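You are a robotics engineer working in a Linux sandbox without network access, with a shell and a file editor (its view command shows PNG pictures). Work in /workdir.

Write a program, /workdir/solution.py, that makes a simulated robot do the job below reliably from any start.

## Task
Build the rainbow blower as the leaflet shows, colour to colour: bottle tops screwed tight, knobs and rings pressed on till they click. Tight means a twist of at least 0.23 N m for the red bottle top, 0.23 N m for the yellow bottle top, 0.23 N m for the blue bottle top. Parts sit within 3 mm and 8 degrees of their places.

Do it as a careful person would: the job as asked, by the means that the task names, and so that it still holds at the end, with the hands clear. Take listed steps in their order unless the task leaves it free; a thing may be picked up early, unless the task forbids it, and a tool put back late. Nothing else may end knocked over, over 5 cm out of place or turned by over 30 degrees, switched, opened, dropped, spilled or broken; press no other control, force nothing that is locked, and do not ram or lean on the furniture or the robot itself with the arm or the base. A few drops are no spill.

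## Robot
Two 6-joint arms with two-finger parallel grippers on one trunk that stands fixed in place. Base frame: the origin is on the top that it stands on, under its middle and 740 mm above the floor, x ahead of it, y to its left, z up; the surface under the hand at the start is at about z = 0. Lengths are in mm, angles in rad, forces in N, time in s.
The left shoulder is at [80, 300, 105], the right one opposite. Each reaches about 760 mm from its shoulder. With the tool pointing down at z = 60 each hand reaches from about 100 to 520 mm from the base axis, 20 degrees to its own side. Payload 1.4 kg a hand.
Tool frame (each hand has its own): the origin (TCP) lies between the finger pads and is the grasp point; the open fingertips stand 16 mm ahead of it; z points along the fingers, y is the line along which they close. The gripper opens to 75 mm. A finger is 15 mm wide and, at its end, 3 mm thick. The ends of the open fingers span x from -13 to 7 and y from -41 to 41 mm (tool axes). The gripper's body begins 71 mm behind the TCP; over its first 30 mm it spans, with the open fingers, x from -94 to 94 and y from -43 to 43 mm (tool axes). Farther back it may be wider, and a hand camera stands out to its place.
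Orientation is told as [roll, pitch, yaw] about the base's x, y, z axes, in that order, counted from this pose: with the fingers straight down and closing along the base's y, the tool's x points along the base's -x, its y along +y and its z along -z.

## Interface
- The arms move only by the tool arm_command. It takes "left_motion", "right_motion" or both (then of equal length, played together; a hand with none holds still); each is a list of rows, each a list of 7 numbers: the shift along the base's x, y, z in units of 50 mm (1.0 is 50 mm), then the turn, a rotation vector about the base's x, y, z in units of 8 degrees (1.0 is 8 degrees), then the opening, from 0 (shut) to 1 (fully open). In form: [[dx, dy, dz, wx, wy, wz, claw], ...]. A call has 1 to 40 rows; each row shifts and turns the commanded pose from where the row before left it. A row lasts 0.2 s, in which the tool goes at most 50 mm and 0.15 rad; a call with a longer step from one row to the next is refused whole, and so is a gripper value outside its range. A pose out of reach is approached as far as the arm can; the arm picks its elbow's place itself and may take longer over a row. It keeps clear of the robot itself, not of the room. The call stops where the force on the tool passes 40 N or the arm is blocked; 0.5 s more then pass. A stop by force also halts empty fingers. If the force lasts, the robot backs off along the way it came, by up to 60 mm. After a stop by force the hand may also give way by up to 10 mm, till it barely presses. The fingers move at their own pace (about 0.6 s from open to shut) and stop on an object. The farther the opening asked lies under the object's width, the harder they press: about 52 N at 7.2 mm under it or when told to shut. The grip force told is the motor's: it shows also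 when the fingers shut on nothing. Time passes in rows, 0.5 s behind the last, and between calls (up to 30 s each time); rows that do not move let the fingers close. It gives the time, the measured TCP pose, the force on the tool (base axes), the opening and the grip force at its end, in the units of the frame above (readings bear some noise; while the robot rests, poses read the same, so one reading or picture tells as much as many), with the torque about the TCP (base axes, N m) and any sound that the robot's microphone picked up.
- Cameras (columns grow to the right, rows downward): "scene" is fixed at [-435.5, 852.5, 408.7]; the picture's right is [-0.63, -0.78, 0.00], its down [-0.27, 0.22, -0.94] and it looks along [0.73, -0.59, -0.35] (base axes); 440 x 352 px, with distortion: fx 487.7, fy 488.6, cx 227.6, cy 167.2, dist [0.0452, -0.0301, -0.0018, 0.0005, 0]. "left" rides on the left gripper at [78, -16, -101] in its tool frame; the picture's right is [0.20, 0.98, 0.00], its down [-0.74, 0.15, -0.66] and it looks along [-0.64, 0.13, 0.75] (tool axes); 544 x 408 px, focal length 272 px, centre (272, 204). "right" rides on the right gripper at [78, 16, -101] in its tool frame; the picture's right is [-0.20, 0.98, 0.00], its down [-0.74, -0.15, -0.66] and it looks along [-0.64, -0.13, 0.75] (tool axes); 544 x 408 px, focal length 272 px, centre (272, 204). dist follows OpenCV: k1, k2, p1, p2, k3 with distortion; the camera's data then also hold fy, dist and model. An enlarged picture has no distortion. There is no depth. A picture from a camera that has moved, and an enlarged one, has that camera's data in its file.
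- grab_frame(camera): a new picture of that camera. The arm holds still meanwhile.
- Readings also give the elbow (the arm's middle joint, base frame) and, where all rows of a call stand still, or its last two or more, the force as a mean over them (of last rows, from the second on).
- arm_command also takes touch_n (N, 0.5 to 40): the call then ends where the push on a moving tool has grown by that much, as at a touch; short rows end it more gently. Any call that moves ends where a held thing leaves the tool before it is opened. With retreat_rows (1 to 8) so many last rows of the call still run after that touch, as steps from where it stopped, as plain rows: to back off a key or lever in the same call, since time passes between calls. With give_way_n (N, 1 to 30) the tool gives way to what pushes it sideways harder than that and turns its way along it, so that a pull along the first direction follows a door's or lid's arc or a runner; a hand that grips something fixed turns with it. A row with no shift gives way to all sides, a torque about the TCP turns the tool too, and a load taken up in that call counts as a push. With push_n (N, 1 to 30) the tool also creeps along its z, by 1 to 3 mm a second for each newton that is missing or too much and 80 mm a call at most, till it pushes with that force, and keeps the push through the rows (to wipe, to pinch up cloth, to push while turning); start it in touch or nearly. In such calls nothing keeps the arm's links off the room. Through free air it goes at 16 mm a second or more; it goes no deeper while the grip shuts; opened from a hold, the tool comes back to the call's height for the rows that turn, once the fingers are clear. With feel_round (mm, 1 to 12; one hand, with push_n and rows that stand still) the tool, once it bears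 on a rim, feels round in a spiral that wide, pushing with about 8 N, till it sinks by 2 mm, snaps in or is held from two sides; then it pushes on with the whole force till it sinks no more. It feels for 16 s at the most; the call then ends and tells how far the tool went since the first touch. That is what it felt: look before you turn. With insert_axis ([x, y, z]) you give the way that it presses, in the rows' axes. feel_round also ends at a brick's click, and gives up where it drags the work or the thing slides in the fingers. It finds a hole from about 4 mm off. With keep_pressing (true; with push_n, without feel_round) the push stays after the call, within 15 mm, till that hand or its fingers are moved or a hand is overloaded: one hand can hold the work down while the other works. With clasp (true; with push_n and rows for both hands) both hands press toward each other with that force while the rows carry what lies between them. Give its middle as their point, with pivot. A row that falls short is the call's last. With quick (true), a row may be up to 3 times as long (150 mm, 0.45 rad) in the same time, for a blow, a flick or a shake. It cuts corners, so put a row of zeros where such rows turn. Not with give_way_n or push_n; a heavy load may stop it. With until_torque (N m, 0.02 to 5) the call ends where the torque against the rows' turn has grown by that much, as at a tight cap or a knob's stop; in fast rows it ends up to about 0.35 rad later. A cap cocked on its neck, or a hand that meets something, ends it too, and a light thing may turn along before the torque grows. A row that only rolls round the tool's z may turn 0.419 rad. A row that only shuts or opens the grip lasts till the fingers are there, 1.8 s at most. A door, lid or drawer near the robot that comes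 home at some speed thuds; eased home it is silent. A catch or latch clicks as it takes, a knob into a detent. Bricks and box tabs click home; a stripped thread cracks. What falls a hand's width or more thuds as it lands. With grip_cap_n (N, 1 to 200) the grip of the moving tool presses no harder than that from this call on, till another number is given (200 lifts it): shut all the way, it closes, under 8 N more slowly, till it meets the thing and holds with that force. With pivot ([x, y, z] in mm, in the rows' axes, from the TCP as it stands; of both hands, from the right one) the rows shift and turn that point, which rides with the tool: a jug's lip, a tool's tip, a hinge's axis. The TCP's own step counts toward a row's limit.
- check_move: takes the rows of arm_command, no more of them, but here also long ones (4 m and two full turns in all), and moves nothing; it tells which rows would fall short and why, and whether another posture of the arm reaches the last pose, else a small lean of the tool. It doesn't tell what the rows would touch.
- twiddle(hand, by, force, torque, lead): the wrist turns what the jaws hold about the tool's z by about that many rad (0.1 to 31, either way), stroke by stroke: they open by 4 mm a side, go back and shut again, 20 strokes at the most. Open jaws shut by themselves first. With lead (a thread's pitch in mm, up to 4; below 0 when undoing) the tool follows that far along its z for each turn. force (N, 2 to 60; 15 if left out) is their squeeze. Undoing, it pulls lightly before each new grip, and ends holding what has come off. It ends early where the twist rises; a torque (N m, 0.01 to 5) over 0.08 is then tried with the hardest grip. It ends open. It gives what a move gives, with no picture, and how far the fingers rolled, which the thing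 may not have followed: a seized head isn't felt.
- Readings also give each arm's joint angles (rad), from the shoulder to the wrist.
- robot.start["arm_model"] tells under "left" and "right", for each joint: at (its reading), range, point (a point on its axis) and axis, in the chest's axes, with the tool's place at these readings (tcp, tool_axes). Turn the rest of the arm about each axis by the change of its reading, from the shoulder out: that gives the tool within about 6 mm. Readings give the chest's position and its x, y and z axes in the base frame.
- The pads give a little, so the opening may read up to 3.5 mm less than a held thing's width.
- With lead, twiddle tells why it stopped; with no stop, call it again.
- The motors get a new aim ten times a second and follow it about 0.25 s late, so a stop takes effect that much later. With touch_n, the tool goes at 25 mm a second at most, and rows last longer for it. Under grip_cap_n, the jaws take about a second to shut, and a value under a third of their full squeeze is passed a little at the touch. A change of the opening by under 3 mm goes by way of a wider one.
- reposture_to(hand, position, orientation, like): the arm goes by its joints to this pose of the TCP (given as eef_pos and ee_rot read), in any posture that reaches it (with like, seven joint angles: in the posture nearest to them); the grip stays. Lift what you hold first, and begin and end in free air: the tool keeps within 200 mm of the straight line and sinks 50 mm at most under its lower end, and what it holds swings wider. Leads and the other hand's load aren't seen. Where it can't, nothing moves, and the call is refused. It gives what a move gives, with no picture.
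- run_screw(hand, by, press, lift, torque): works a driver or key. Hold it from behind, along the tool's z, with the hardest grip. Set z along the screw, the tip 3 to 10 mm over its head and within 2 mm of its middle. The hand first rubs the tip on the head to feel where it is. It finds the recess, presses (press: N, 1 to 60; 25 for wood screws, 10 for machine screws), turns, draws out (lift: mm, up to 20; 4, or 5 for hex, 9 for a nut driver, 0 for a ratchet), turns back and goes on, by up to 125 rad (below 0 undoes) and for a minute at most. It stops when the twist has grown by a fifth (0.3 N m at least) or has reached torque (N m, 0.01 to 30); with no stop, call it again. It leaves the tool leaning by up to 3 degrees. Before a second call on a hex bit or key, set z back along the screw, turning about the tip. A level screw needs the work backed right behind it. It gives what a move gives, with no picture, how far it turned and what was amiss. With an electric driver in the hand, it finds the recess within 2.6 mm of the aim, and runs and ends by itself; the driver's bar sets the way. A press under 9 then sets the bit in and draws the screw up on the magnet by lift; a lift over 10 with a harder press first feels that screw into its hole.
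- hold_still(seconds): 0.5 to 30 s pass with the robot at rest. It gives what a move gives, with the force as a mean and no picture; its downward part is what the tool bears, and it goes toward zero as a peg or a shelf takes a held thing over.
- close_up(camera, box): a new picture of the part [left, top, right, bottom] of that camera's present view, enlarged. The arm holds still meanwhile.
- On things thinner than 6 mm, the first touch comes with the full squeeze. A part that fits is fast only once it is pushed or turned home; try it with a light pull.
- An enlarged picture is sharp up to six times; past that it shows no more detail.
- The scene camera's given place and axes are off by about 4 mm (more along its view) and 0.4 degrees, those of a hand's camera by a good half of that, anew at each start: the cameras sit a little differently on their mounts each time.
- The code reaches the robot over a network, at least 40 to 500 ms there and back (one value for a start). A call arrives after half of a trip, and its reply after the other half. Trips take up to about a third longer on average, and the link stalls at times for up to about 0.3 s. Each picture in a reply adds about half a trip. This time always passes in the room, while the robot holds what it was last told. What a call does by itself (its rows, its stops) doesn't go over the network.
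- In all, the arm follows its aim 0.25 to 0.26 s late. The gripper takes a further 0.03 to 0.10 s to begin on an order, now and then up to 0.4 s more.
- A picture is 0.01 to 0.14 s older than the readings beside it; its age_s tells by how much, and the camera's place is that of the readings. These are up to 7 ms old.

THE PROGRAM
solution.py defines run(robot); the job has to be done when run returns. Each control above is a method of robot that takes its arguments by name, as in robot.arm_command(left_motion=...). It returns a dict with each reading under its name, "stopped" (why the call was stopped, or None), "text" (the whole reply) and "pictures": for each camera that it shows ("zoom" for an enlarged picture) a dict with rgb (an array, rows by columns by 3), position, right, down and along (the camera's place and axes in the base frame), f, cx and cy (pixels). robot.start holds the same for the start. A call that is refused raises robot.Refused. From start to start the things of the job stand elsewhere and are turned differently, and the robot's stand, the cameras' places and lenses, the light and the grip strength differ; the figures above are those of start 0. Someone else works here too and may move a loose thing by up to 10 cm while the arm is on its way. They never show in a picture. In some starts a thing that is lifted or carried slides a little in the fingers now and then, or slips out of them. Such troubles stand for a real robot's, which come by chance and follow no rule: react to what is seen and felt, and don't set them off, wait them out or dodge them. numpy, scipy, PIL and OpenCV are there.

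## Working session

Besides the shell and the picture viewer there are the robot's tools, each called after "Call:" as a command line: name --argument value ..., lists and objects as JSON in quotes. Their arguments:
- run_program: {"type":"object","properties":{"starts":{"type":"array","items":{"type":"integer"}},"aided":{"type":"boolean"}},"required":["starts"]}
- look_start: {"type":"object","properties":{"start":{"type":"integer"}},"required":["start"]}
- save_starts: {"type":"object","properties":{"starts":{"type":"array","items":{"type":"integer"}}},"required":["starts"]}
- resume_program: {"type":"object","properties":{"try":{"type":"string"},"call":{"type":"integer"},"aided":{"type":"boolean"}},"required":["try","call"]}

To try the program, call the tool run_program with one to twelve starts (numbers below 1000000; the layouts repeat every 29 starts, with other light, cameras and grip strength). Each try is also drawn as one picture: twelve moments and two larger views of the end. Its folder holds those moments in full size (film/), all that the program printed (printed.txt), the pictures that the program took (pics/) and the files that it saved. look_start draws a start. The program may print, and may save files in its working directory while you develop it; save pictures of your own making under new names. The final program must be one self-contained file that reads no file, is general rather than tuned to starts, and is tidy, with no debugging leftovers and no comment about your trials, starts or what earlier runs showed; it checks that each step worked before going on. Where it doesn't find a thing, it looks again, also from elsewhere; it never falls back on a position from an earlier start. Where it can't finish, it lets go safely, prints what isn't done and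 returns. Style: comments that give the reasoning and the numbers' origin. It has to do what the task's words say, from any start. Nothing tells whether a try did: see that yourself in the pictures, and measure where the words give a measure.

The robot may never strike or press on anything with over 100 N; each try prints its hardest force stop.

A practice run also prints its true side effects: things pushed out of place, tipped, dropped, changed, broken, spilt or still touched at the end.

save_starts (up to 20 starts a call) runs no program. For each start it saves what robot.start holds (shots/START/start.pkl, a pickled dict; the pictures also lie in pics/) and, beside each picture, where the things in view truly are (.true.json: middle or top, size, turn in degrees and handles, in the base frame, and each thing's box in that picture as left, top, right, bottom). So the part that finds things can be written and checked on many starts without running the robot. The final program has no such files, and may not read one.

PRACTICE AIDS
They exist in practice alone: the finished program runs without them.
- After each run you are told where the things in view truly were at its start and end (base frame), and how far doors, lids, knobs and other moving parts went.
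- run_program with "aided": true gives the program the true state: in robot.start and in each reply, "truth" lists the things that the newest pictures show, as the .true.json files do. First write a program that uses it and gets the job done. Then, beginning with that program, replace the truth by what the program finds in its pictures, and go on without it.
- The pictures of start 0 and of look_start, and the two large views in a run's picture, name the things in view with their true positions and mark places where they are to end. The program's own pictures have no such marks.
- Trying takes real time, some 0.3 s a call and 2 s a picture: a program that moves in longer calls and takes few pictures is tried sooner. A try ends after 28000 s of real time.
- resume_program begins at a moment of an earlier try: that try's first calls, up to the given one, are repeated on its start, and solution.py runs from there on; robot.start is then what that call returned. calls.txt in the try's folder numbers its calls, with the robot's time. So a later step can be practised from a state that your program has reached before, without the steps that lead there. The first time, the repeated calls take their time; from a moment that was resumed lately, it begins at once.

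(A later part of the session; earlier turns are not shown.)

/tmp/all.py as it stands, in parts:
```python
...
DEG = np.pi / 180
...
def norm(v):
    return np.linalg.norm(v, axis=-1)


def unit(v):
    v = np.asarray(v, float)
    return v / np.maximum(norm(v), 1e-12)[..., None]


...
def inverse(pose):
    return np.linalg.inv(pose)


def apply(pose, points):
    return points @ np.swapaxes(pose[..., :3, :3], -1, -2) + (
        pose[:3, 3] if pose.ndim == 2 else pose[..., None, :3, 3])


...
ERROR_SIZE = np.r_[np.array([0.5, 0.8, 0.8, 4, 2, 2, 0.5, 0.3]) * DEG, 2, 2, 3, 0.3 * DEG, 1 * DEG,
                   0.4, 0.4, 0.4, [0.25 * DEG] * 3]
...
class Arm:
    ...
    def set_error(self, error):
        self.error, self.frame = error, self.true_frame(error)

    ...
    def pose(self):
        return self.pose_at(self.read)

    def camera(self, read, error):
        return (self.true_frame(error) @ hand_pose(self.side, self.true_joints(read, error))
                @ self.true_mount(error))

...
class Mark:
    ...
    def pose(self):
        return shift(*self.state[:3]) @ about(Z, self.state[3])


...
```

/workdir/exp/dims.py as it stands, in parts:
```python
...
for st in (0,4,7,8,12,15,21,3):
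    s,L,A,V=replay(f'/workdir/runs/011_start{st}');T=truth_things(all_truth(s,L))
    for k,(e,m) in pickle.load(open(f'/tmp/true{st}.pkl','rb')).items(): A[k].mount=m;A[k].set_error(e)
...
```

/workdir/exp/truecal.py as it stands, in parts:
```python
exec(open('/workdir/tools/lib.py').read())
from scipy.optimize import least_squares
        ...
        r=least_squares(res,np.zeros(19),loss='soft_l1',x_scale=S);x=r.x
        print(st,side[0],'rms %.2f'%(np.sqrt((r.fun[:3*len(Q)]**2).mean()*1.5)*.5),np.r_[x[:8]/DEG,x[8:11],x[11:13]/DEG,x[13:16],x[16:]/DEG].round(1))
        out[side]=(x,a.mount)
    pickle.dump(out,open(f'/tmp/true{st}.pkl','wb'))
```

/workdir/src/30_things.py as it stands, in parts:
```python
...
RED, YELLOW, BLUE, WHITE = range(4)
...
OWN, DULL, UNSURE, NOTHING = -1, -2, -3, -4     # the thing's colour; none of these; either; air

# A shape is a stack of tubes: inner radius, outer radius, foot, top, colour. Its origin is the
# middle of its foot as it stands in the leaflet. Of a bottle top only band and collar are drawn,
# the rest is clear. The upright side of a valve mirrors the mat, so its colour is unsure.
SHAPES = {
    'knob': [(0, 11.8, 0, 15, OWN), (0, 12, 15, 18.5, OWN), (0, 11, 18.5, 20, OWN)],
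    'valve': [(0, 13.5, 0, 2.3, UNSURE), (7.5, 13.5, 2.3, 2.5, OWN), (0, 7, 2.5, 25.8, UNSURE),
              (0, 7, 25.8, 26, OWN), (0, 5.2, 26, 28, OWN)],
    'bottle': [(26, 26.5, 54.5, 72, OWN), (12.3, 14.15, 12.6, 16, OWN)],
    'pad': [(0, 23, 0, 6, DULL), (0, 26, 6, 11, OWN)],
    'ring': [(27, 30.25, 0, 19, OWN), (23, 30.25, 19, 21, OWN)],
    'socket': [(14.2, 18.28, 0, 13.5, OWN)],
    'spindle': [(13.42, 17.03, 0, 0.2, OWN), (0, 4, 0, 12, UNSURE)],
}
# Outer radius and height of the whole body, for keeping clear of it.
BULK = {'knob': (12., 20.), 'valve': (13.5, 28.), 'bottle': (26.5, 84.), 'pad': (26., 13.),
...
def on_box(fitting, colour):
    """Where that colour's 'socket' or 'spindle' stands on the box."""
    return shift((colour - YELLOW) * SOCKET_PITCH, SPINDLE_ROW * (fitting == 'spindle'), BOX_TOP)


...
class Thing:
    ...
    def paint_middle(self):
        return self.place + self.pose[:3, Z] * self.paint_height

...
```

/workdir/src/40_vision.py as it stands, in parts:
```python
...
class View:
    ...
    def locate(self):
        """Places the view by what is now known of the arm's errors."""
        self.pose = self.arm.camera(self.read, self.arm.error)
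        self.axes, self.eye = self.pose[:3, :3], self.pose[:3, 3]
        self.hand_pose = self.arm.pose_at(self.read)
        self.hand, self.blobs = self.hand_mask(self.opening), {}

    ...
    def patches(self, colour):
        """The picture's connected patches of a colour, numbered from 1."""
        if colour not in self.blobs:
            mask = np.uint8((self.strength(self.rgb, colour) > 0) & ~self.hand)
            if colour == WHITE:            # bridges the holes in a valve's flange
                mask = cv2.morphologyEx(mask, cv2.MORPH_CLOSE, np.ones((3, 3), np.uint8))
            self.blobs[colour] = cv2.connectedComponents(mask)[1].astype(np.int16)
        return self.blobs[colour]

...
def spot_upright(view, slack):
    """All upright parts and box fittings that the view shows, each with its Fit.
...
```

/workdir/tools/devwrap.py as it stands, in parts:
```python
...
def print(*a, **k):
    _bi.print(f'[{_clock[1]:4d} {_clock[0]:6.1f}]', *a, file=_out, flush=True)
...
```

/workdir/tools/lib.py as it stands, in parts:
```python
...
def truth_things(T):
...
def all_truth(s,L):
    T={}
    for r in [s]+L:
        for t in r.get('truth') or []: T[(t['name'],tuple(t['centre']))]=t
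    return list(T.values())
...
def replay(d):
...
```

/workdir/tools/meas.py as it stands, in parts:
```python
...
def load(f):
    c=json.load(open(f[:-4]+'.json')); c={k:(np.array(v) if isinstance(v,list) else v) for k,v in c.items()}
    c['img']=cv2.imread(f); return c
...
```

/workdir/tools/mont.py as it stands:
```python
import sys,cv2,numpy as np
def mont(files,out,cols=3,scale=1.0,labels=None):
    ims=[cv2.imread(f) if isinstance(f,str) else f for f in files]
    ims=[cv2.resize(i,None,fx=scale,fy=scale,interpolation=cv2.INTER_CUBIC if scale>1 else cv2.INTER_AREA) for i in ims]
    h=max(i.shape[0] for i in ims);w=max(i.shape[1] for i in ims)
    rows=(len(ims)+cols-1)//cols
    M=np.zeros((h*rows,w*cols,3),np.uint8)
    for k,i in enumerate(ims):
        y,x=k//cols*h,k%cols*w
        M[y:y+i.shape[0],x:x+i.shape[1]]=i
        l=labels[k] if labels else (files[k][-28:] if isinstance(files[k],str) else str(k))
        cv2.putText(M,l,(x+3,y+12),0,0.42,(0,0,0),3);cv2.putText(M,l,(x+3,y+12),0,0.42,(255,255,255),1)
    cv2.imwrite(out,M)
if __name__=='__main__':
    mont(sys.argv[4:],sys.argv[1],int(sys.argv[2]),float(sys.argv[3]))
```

View /workdir/view/a.png

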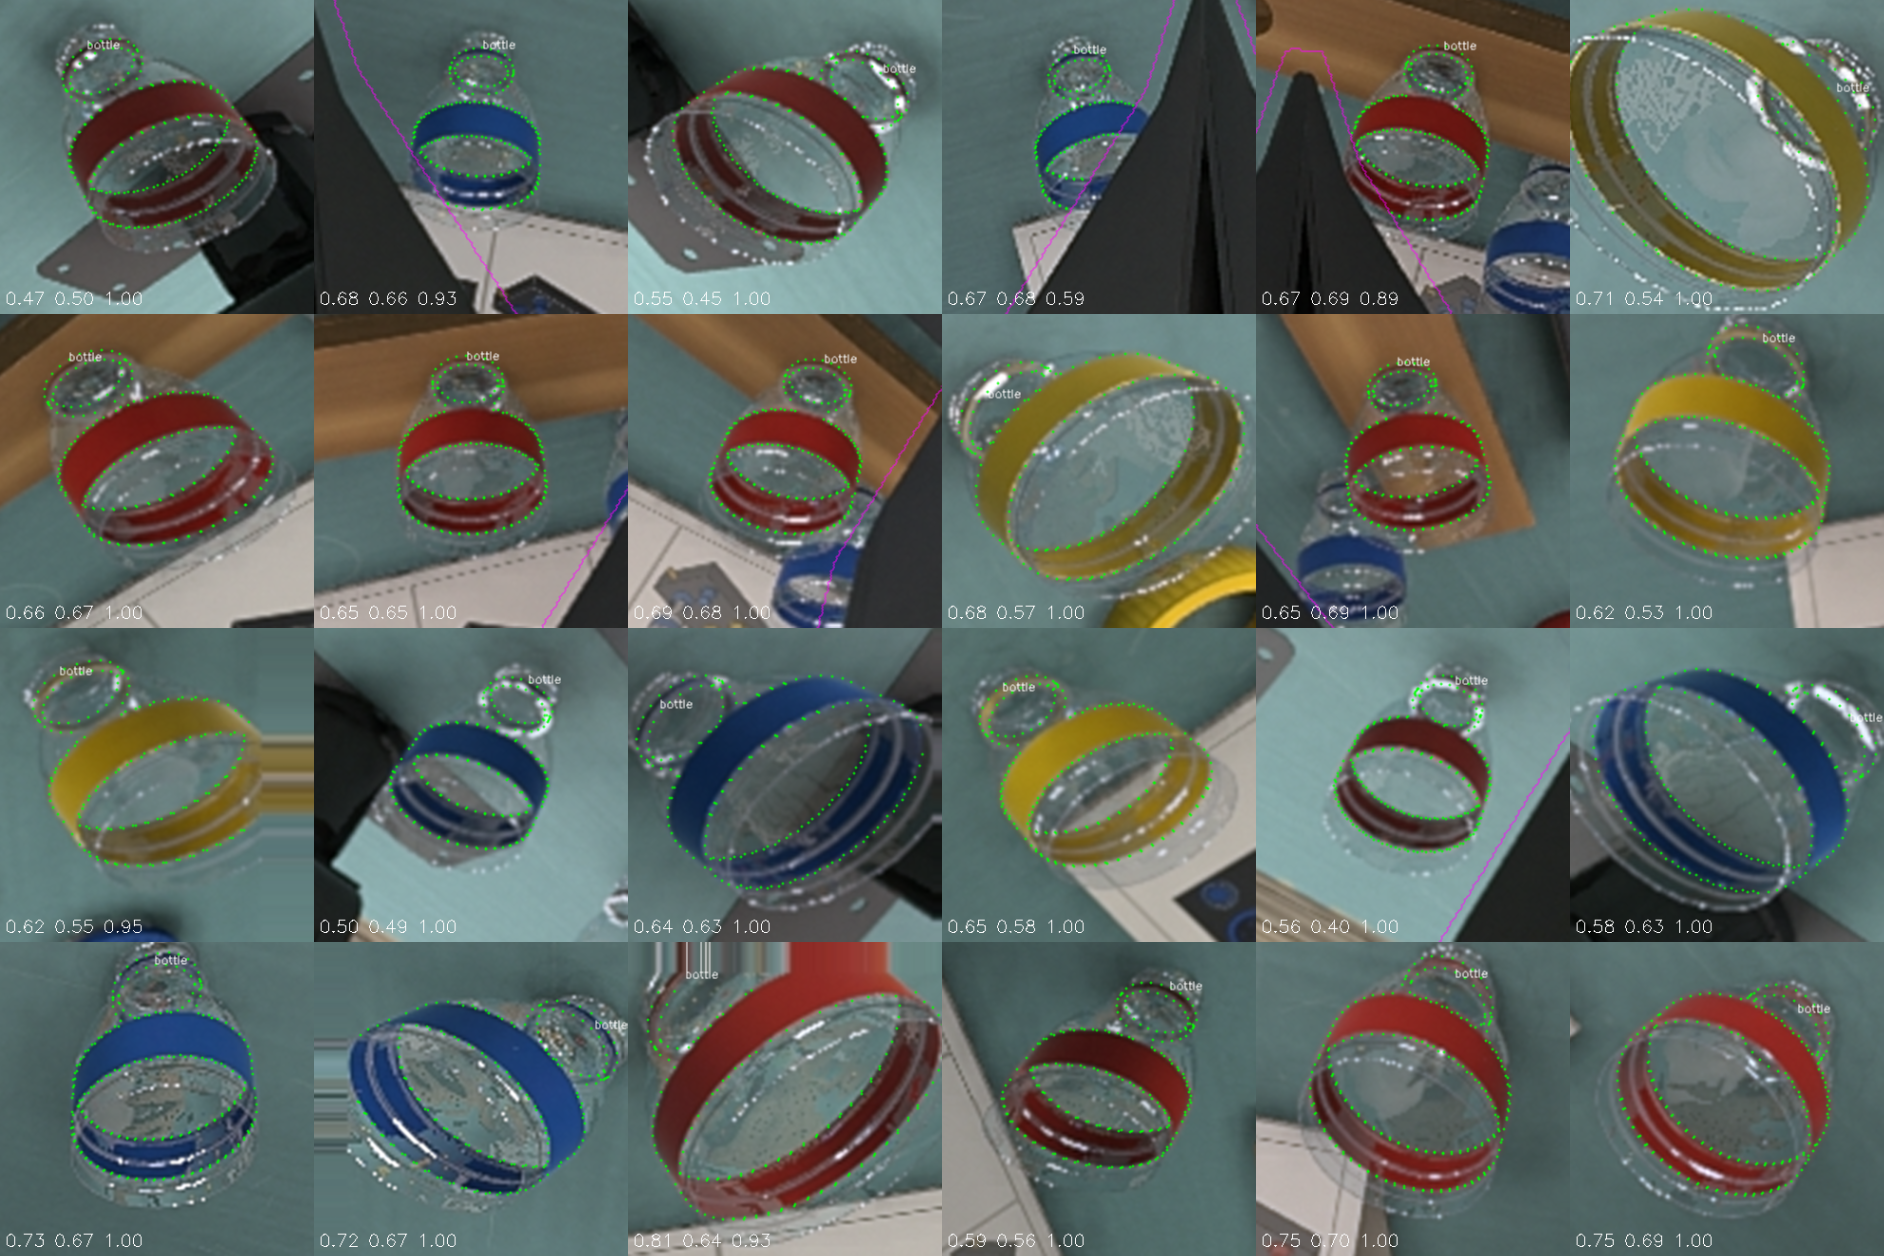

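```bash
cd /workdir; python3 - <<'E'
p='src/30_things.py';s=open(p).read()
a=s.index("# A shape is a stack");b=s.index("# Outer radius and height")
s=s[:a]+'''# A shape is a stack of tubes: inner radius, outer radius, foot, top, colour. Its origin is the
# middle of its foot as it stands in the leaflet. Of a bottle top only the band is drawn, the rest
# is clear. The upright side of a valve mirrors the mat, so its colour is unsure.
SHAPES = {
    'knob': [(0, 11.35, 0.5, 15.8, OWN), (0, 11.9, 15.8, 18.2, OWN), (0, 11.2, 18.2, 19.2, OWN)],
    'valve': [(0, 13.3, 0, 2.1, UNSURE), (7.5, 13.3, 2.1, 2.3, OWN), (0, 7, 2.3, 25.7, UNSURE),
              (0, 7, 25.7, 25.9, OWN), (0, 5.6, 25.9, 27.7, OWN)],
    'bottle': [(26.2, 26.4, 55, 71.6, OWN)],
    'pad': [(0, 23, 0, 7.4, DULL), (0, 26.1, 7.4, 10.2, OWN)],
    'ring': [(26.8, 29.4, 0.5, 2, OWN), (26.8, 30.05, 2, 19.1, OWN), (22.7, 30, 19.1, 20.1, OWN)],
    'socket': [(14.05, 18.25, 0, 12.7, OWN), (14.7, 18.3, 12.7, 13.5, OWN)],
    'spindle': [(13.3, 17.05, 0, 0.2, OWN), (0, 4, 0, 12, UNSURE)],
}
'''+s[b:]
open(p,'w').write(s)
p='src/40_vision.py';s=open(p).read()
s=s.replace("""            if colour == WHITE:            # bridges the holes in a valve's flange
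                mask = cv2.morphologyEx(mask, cv2.MORPH_CLOSE, np.ones((3, 3), np.uint8))
""","""            # Closing bridges glints on a bottle top and the holes in a valve's flange.
            mask = cv2.morphologyEx(mask, cv2.MORPH_CLOSE, np.ones((3, 3), np.uint8))
""")
open(p,'w').write(s)
E
cat > /tmp/t5.py <<'E'
exec(open('/workdir/tools/lib.py').read())
from scipy.optimize import least_squares
D=[]
for st in (0,4,7,8,10,12,15,21,3):
  try: D+=pickle.load(open(f'/tmp/rays{st}.pkl','rb'));continue
  except FileNotFoundError: pass
  s,L,A,V=replay(f'/workdir/runs/011_start{st}');T=truth_things(all_truth(s,L));cal=pickle.load(open(f'/tmp/true{st}.pkl','rb'));dd=[]
  box=[t for t in T if t.kind=='box'][0];T+=[Thing(k,c,box.pose@on_box(k,c)) for k in('socket','spindle') for c in range(3)]
  for side,a in A.items():
        a.mount=cal[side][1];a.set_error(cal[side][0]);obs=[]
        for v in V:
            if v.arm is not a: continue
            v.locate()
            for t,f in spot_upright(v,10):
                c=[p for p in T if (p.kind,p.colour)==(t.kind,t.colour) and norm(p.place-t.place)<30]
                if c and f.support>.7: obs.append((v.read,apply(inverse(v.pose),t.paint_middle[None])[0],min(c,key=lambda p:norm(p.place-t.place)).paint_middle,v.n))
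        a.robot=None;a.reply=None;dd.append((st,a,*map(np.array,zip(*obs))))
  pickle.dump(dd,open(f'/tmp/rays{st}.pkl','wb'));D+=dd
for st,a,Q,C,W,N in D:
    S=np.r_[ERROR_SIZE,3*DEG,.03];S[13:16]=4;S[10]=1
    def cam(x):
        q=Q.copy();q[:,3]+=x[19]*np.tanh((np.pi-Q[:,1:4].sum(1))*5)*0;q[:,5]+=x[20]*Q[:,5]
        return a.camera(q,x[:19])
    def res(x):
        d=apply(inverse(cam(x)),W[:,None])[:,0]
        return np.r_[((unit(d)-unit(C))*norm(d)[:,None]).ravel()/.5,x/S]
    r=least_squares(res,np.zeros(21),loss='soft_l1',x_scale=S);x=r.x
    print(st,a.side[0],int((a.mount!=a.told_mount).any()),'rms %.2f'%(np.sqrt((r.fun[:3*len(Q)]**2).mean()*1.5)*.5),np.r_[x[:8]/DEG].round(1),x[8:11].round(1),(x[11:13]/DEG).round(1),x[13:16].round(1),(x[20]*100).round(2))
    if st in(10,12) and a.side=='right':
        P=cam(x);w=apply(P,C[:,None])[:,0];e=P[:,:3,3];w=e+(w-e)*((W[:,2]-e[:,2])/(w[:,2]-e[:,2]))[:,None]
        for n in np.unique(N): print('    ',n,(N==n).sum(),(w-W)[N==n,:2].mean(0).round(1),(w-W)[N==n,:2].std(0).round(1),Q[N==n][0],end=';\n')
E
python3 /tmp/t5.py
```

```text
0 l 0 rms 0.56 [-0.8  0.2 -0.7  3.5  2.3  0.2  0.3 -0.1] [ 0.3  0.6 -2.3] [-0.3 -0.8] [2.1 1.1 2.3] -0.0
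0 r 1 rms 0.52 [-0.2  1.5 -1.  -1.   2.2  1.4  0.4 -0.1] [ 0.6  1.8 -0.7] [-0.  -1.2] [ 2.2 -0.5 -0.5] 0.03
4 l 0 rms 0.41 [-0.1  0.6 -0.4 -1.7 -0.2 -0.5  0.6 -0.1] [ 0.2 -0.6 -1. ] [ 0.2 -0.9] [-1.   1.7  1. ] -0.08
4 r 1 rms 0.51 [-0.4  0.9 -0.7  2.6  0.4  0.8  0.5 -0.1] [ 0.3  0.  -1.8] [ 0.2 -1.4] [1.3 0.7 1.4] -0.03
7 l 1 rms 0.46 [-0.   0.2 -0.3  2.2  0.6 -2.7  0.8 -0.1] [ 0.1 -0.3 -0.5] [-0.1 -0.6] [ 1.7 -0.2 -0.3] 0.01
7 r 1 rms 0.59 [-0.5  0.8 -1.8  5.5  1.5 -0.1  0.2 -0.1] [ 0.8  0.9 -1. ] [-0.2 -1. ] [ 1.3 -0.4  1.2] 0.03
8 l 1 rms 0.48 [ 0.3  0.5 -0.8 -2.6 -1.   3.6  0.4 -0.1] [ 0.  -0.8 -0.6] [ 0.  -0.7] [ 1.1 -0.4  1. ] -0.04
8 r 1 rms 0.54 [ 0.   0.2 -0.9  4.  -0.7  0.5  0.2 -0.1] [ 0.8 -0.5 -2.1] [-0.2 -0.7] [1.2 1.6 2.3] 0.13
10 l 1 rms 0.44 [ 0.1  0.5  0.1 -1.2 -0.3 -1.5  0.8 -0.1] [-0.6 -0.9 -0.3] [ 0.2 -0.9] [1.1 0.1 0. ] -0.13
10 r 0 rms 0.84 [-0.3  1.3 -2.9  9.4  1.6 -0.9  0.  -0.1] [ 1.5 -1.  -2.9] [ 0.7 -1.3] [-0.5 -2.9  2.2] 0.15
     22 2 [ 0.3 -0.4] [0.2 0.3] [ 0.    0.49  0.99  1.31  0.   -0.  ];
     24 5 [ 0.2 -0.5] [0.3 0.4] [-0.    0.42  1.15  1.42 -0.   -0.86];
     26 4 [-1.  -0.8] [0.5 0.2] [ 0.    0.08  1.59  1.47 -0.   -1.83];
     28 5 [ 0.1 -0.1] [0.4 0.3] [ 0.87  0.08  1.59  1.47  0.   -1.75];
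     30 6 [-1.2  2. ] [1.  0.7] [ 0.87  0.51  0.95  1.37 -0.01 -0.79];
     32 9 [ 0.6 -0.5] [0.3 0.7] [0.88 0.28 1.38 1.46 0.01 0.17];
     34 7 [0.5 0.2] [0.4 1. ] [0.88 0.12 1.55 1.47 0.   1.73];
     36 4 [-0.7  0.6] [0.7 0.6] [ 0.19  0.05  1.62  1.47 -0.01  1.74];
     38 4 [-1.5  1.3] [0.9 1.2] [0.34 0.4  1.09 1.43 0.   0.79];
     40 5 [-0.7 -0.2] [0.6 0.5] [-0.   -0.18  1.83  1.49 -0.    0.01];
     42 2 [-0.2  0.2] [0.1 0.3] [-0.61  0.26  1.39  1.45 -0.   -0.16];
     44 2 [ 1.  -0.5] [0.1 0.2] [-0.79 -0.03  1.71  1.47 -0.   -1.38];
12 l 1 rms 0.39 [ 0.5  0.5 -0.7  3.6 -0.7 -1.1  0.6 -0.2] [-1.   0.8 -0.7] [ 0.2 -1.1] [1.  0.2 1.4] 0.06
12 r 1 rms 0.61 [ 0.2  0.1 -1.5  7.5 -1.5  1.3  0.3 -0.1] [-0.1  1.3 -6.2] [-0.2 -0.3] [ 1.5 -0.2  6.6] 0.02
     22 1 [ 1.  -1.8] [0. 0.] [ 0.    0.49  0.98  1.32  0.01 -0.01];
     24 3 [ 0.7 -1.3] [0.6 0.6] [ 0.    0.42  1.15  1.43  0.   -0.87];
     26 4 [-0.7  0.5] [0.3 0.5] [-0.    0.09  1.58  1.48 -0.   -1.82];
     28 12 [ 0.2 -0.3] [0.4 0.4] [ 0.87  0.08  1.6   1.47  0.   -1.74];
     30 5 [-0.8  1.8] [0.9 0.7] [ 0.87  0.5   0.95  1.37 -0.   -0.79];
     32 10 [-0.  -0.2] [0.4 0.4] [0.88 0.27 1.39 1.47 0.   0.16];
     34 12 [0.6 0.3] [0.4 0.7] [0.87 0.12 1.55 1.48 0.   1.74];
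     36 6 [-0.5  0.4] [0.4 0.3] [ 0.17  0.04  1.64  1.47 -0.    1.75];
     38 6 [-0.4  0.4] [0.5 0.7] [0.35 0.39 1.09 1.43 0.   0.79];
     40 6 [-0.2 -0.2] [0.5 0.3] [ 0.   -0.18  1.84  1.49 -0.    0.  ];
     42 2 [-0.4 -0.3] [0.1 0.2] [-0.61  0.27  1.39  1.47 -0.   -0.17];
     44 2 [ 0.8 -0.2] [0.  0.2] [-0.79 -0.03  1.7   1.48 -0.   -1.39];
15 l 1 rms 0.41 [-0.8  0.2 -0.2 -2.4  2.7 -1.1  0.6 -0. ] [ 0.3  0.2 -0.2] [-0.2 -1. ] [ 1.1 -0.3  0.1] -0.1
15 r 1 rms 0.51 [ 0.2  0.4 -0.9  1.  -0.4  3.6  0.5 -0.1] [-0.5  1.3 -0.4] [-0.3 -1.1] [ 2.  -0.6  0.5] -0.09
21 l 1 rms 0.56 [-0.6  0.7 -1.4  4.1  1.4  0.9  0.5 -0.1] [ 0.5 -0.1 -2.2] [ 0.  -0.8] [ 1.4 -0.6  2.1] -0.01
21 r 1 rms 0.59 [ 0.5  0.6 -0.8  4.7 -2.6 -0.7  0.2 -0.1] [-0.4 -1.6 -1.9] [-0.3 -1. ] [1.9 0.9 2.7] 0.16
3 l 1 rms 0.45 [-0.5  0.4 -0.5 -0.8  1.6  2.   0.6 -0.1] [ 0.1  0.  -0.3] [ 0.1 -0.5] [ 0.7 -1.2  0.7] -0.06
3 r 1 rms 0.51 [ 0.1  0.3 -1.   4.1 -0.5  0.9  0.3 -0.1] [-0.9  0.8 -3.9] [-0.1 -0.8] [ 2.2 -0.4  4.4] 0.01
```

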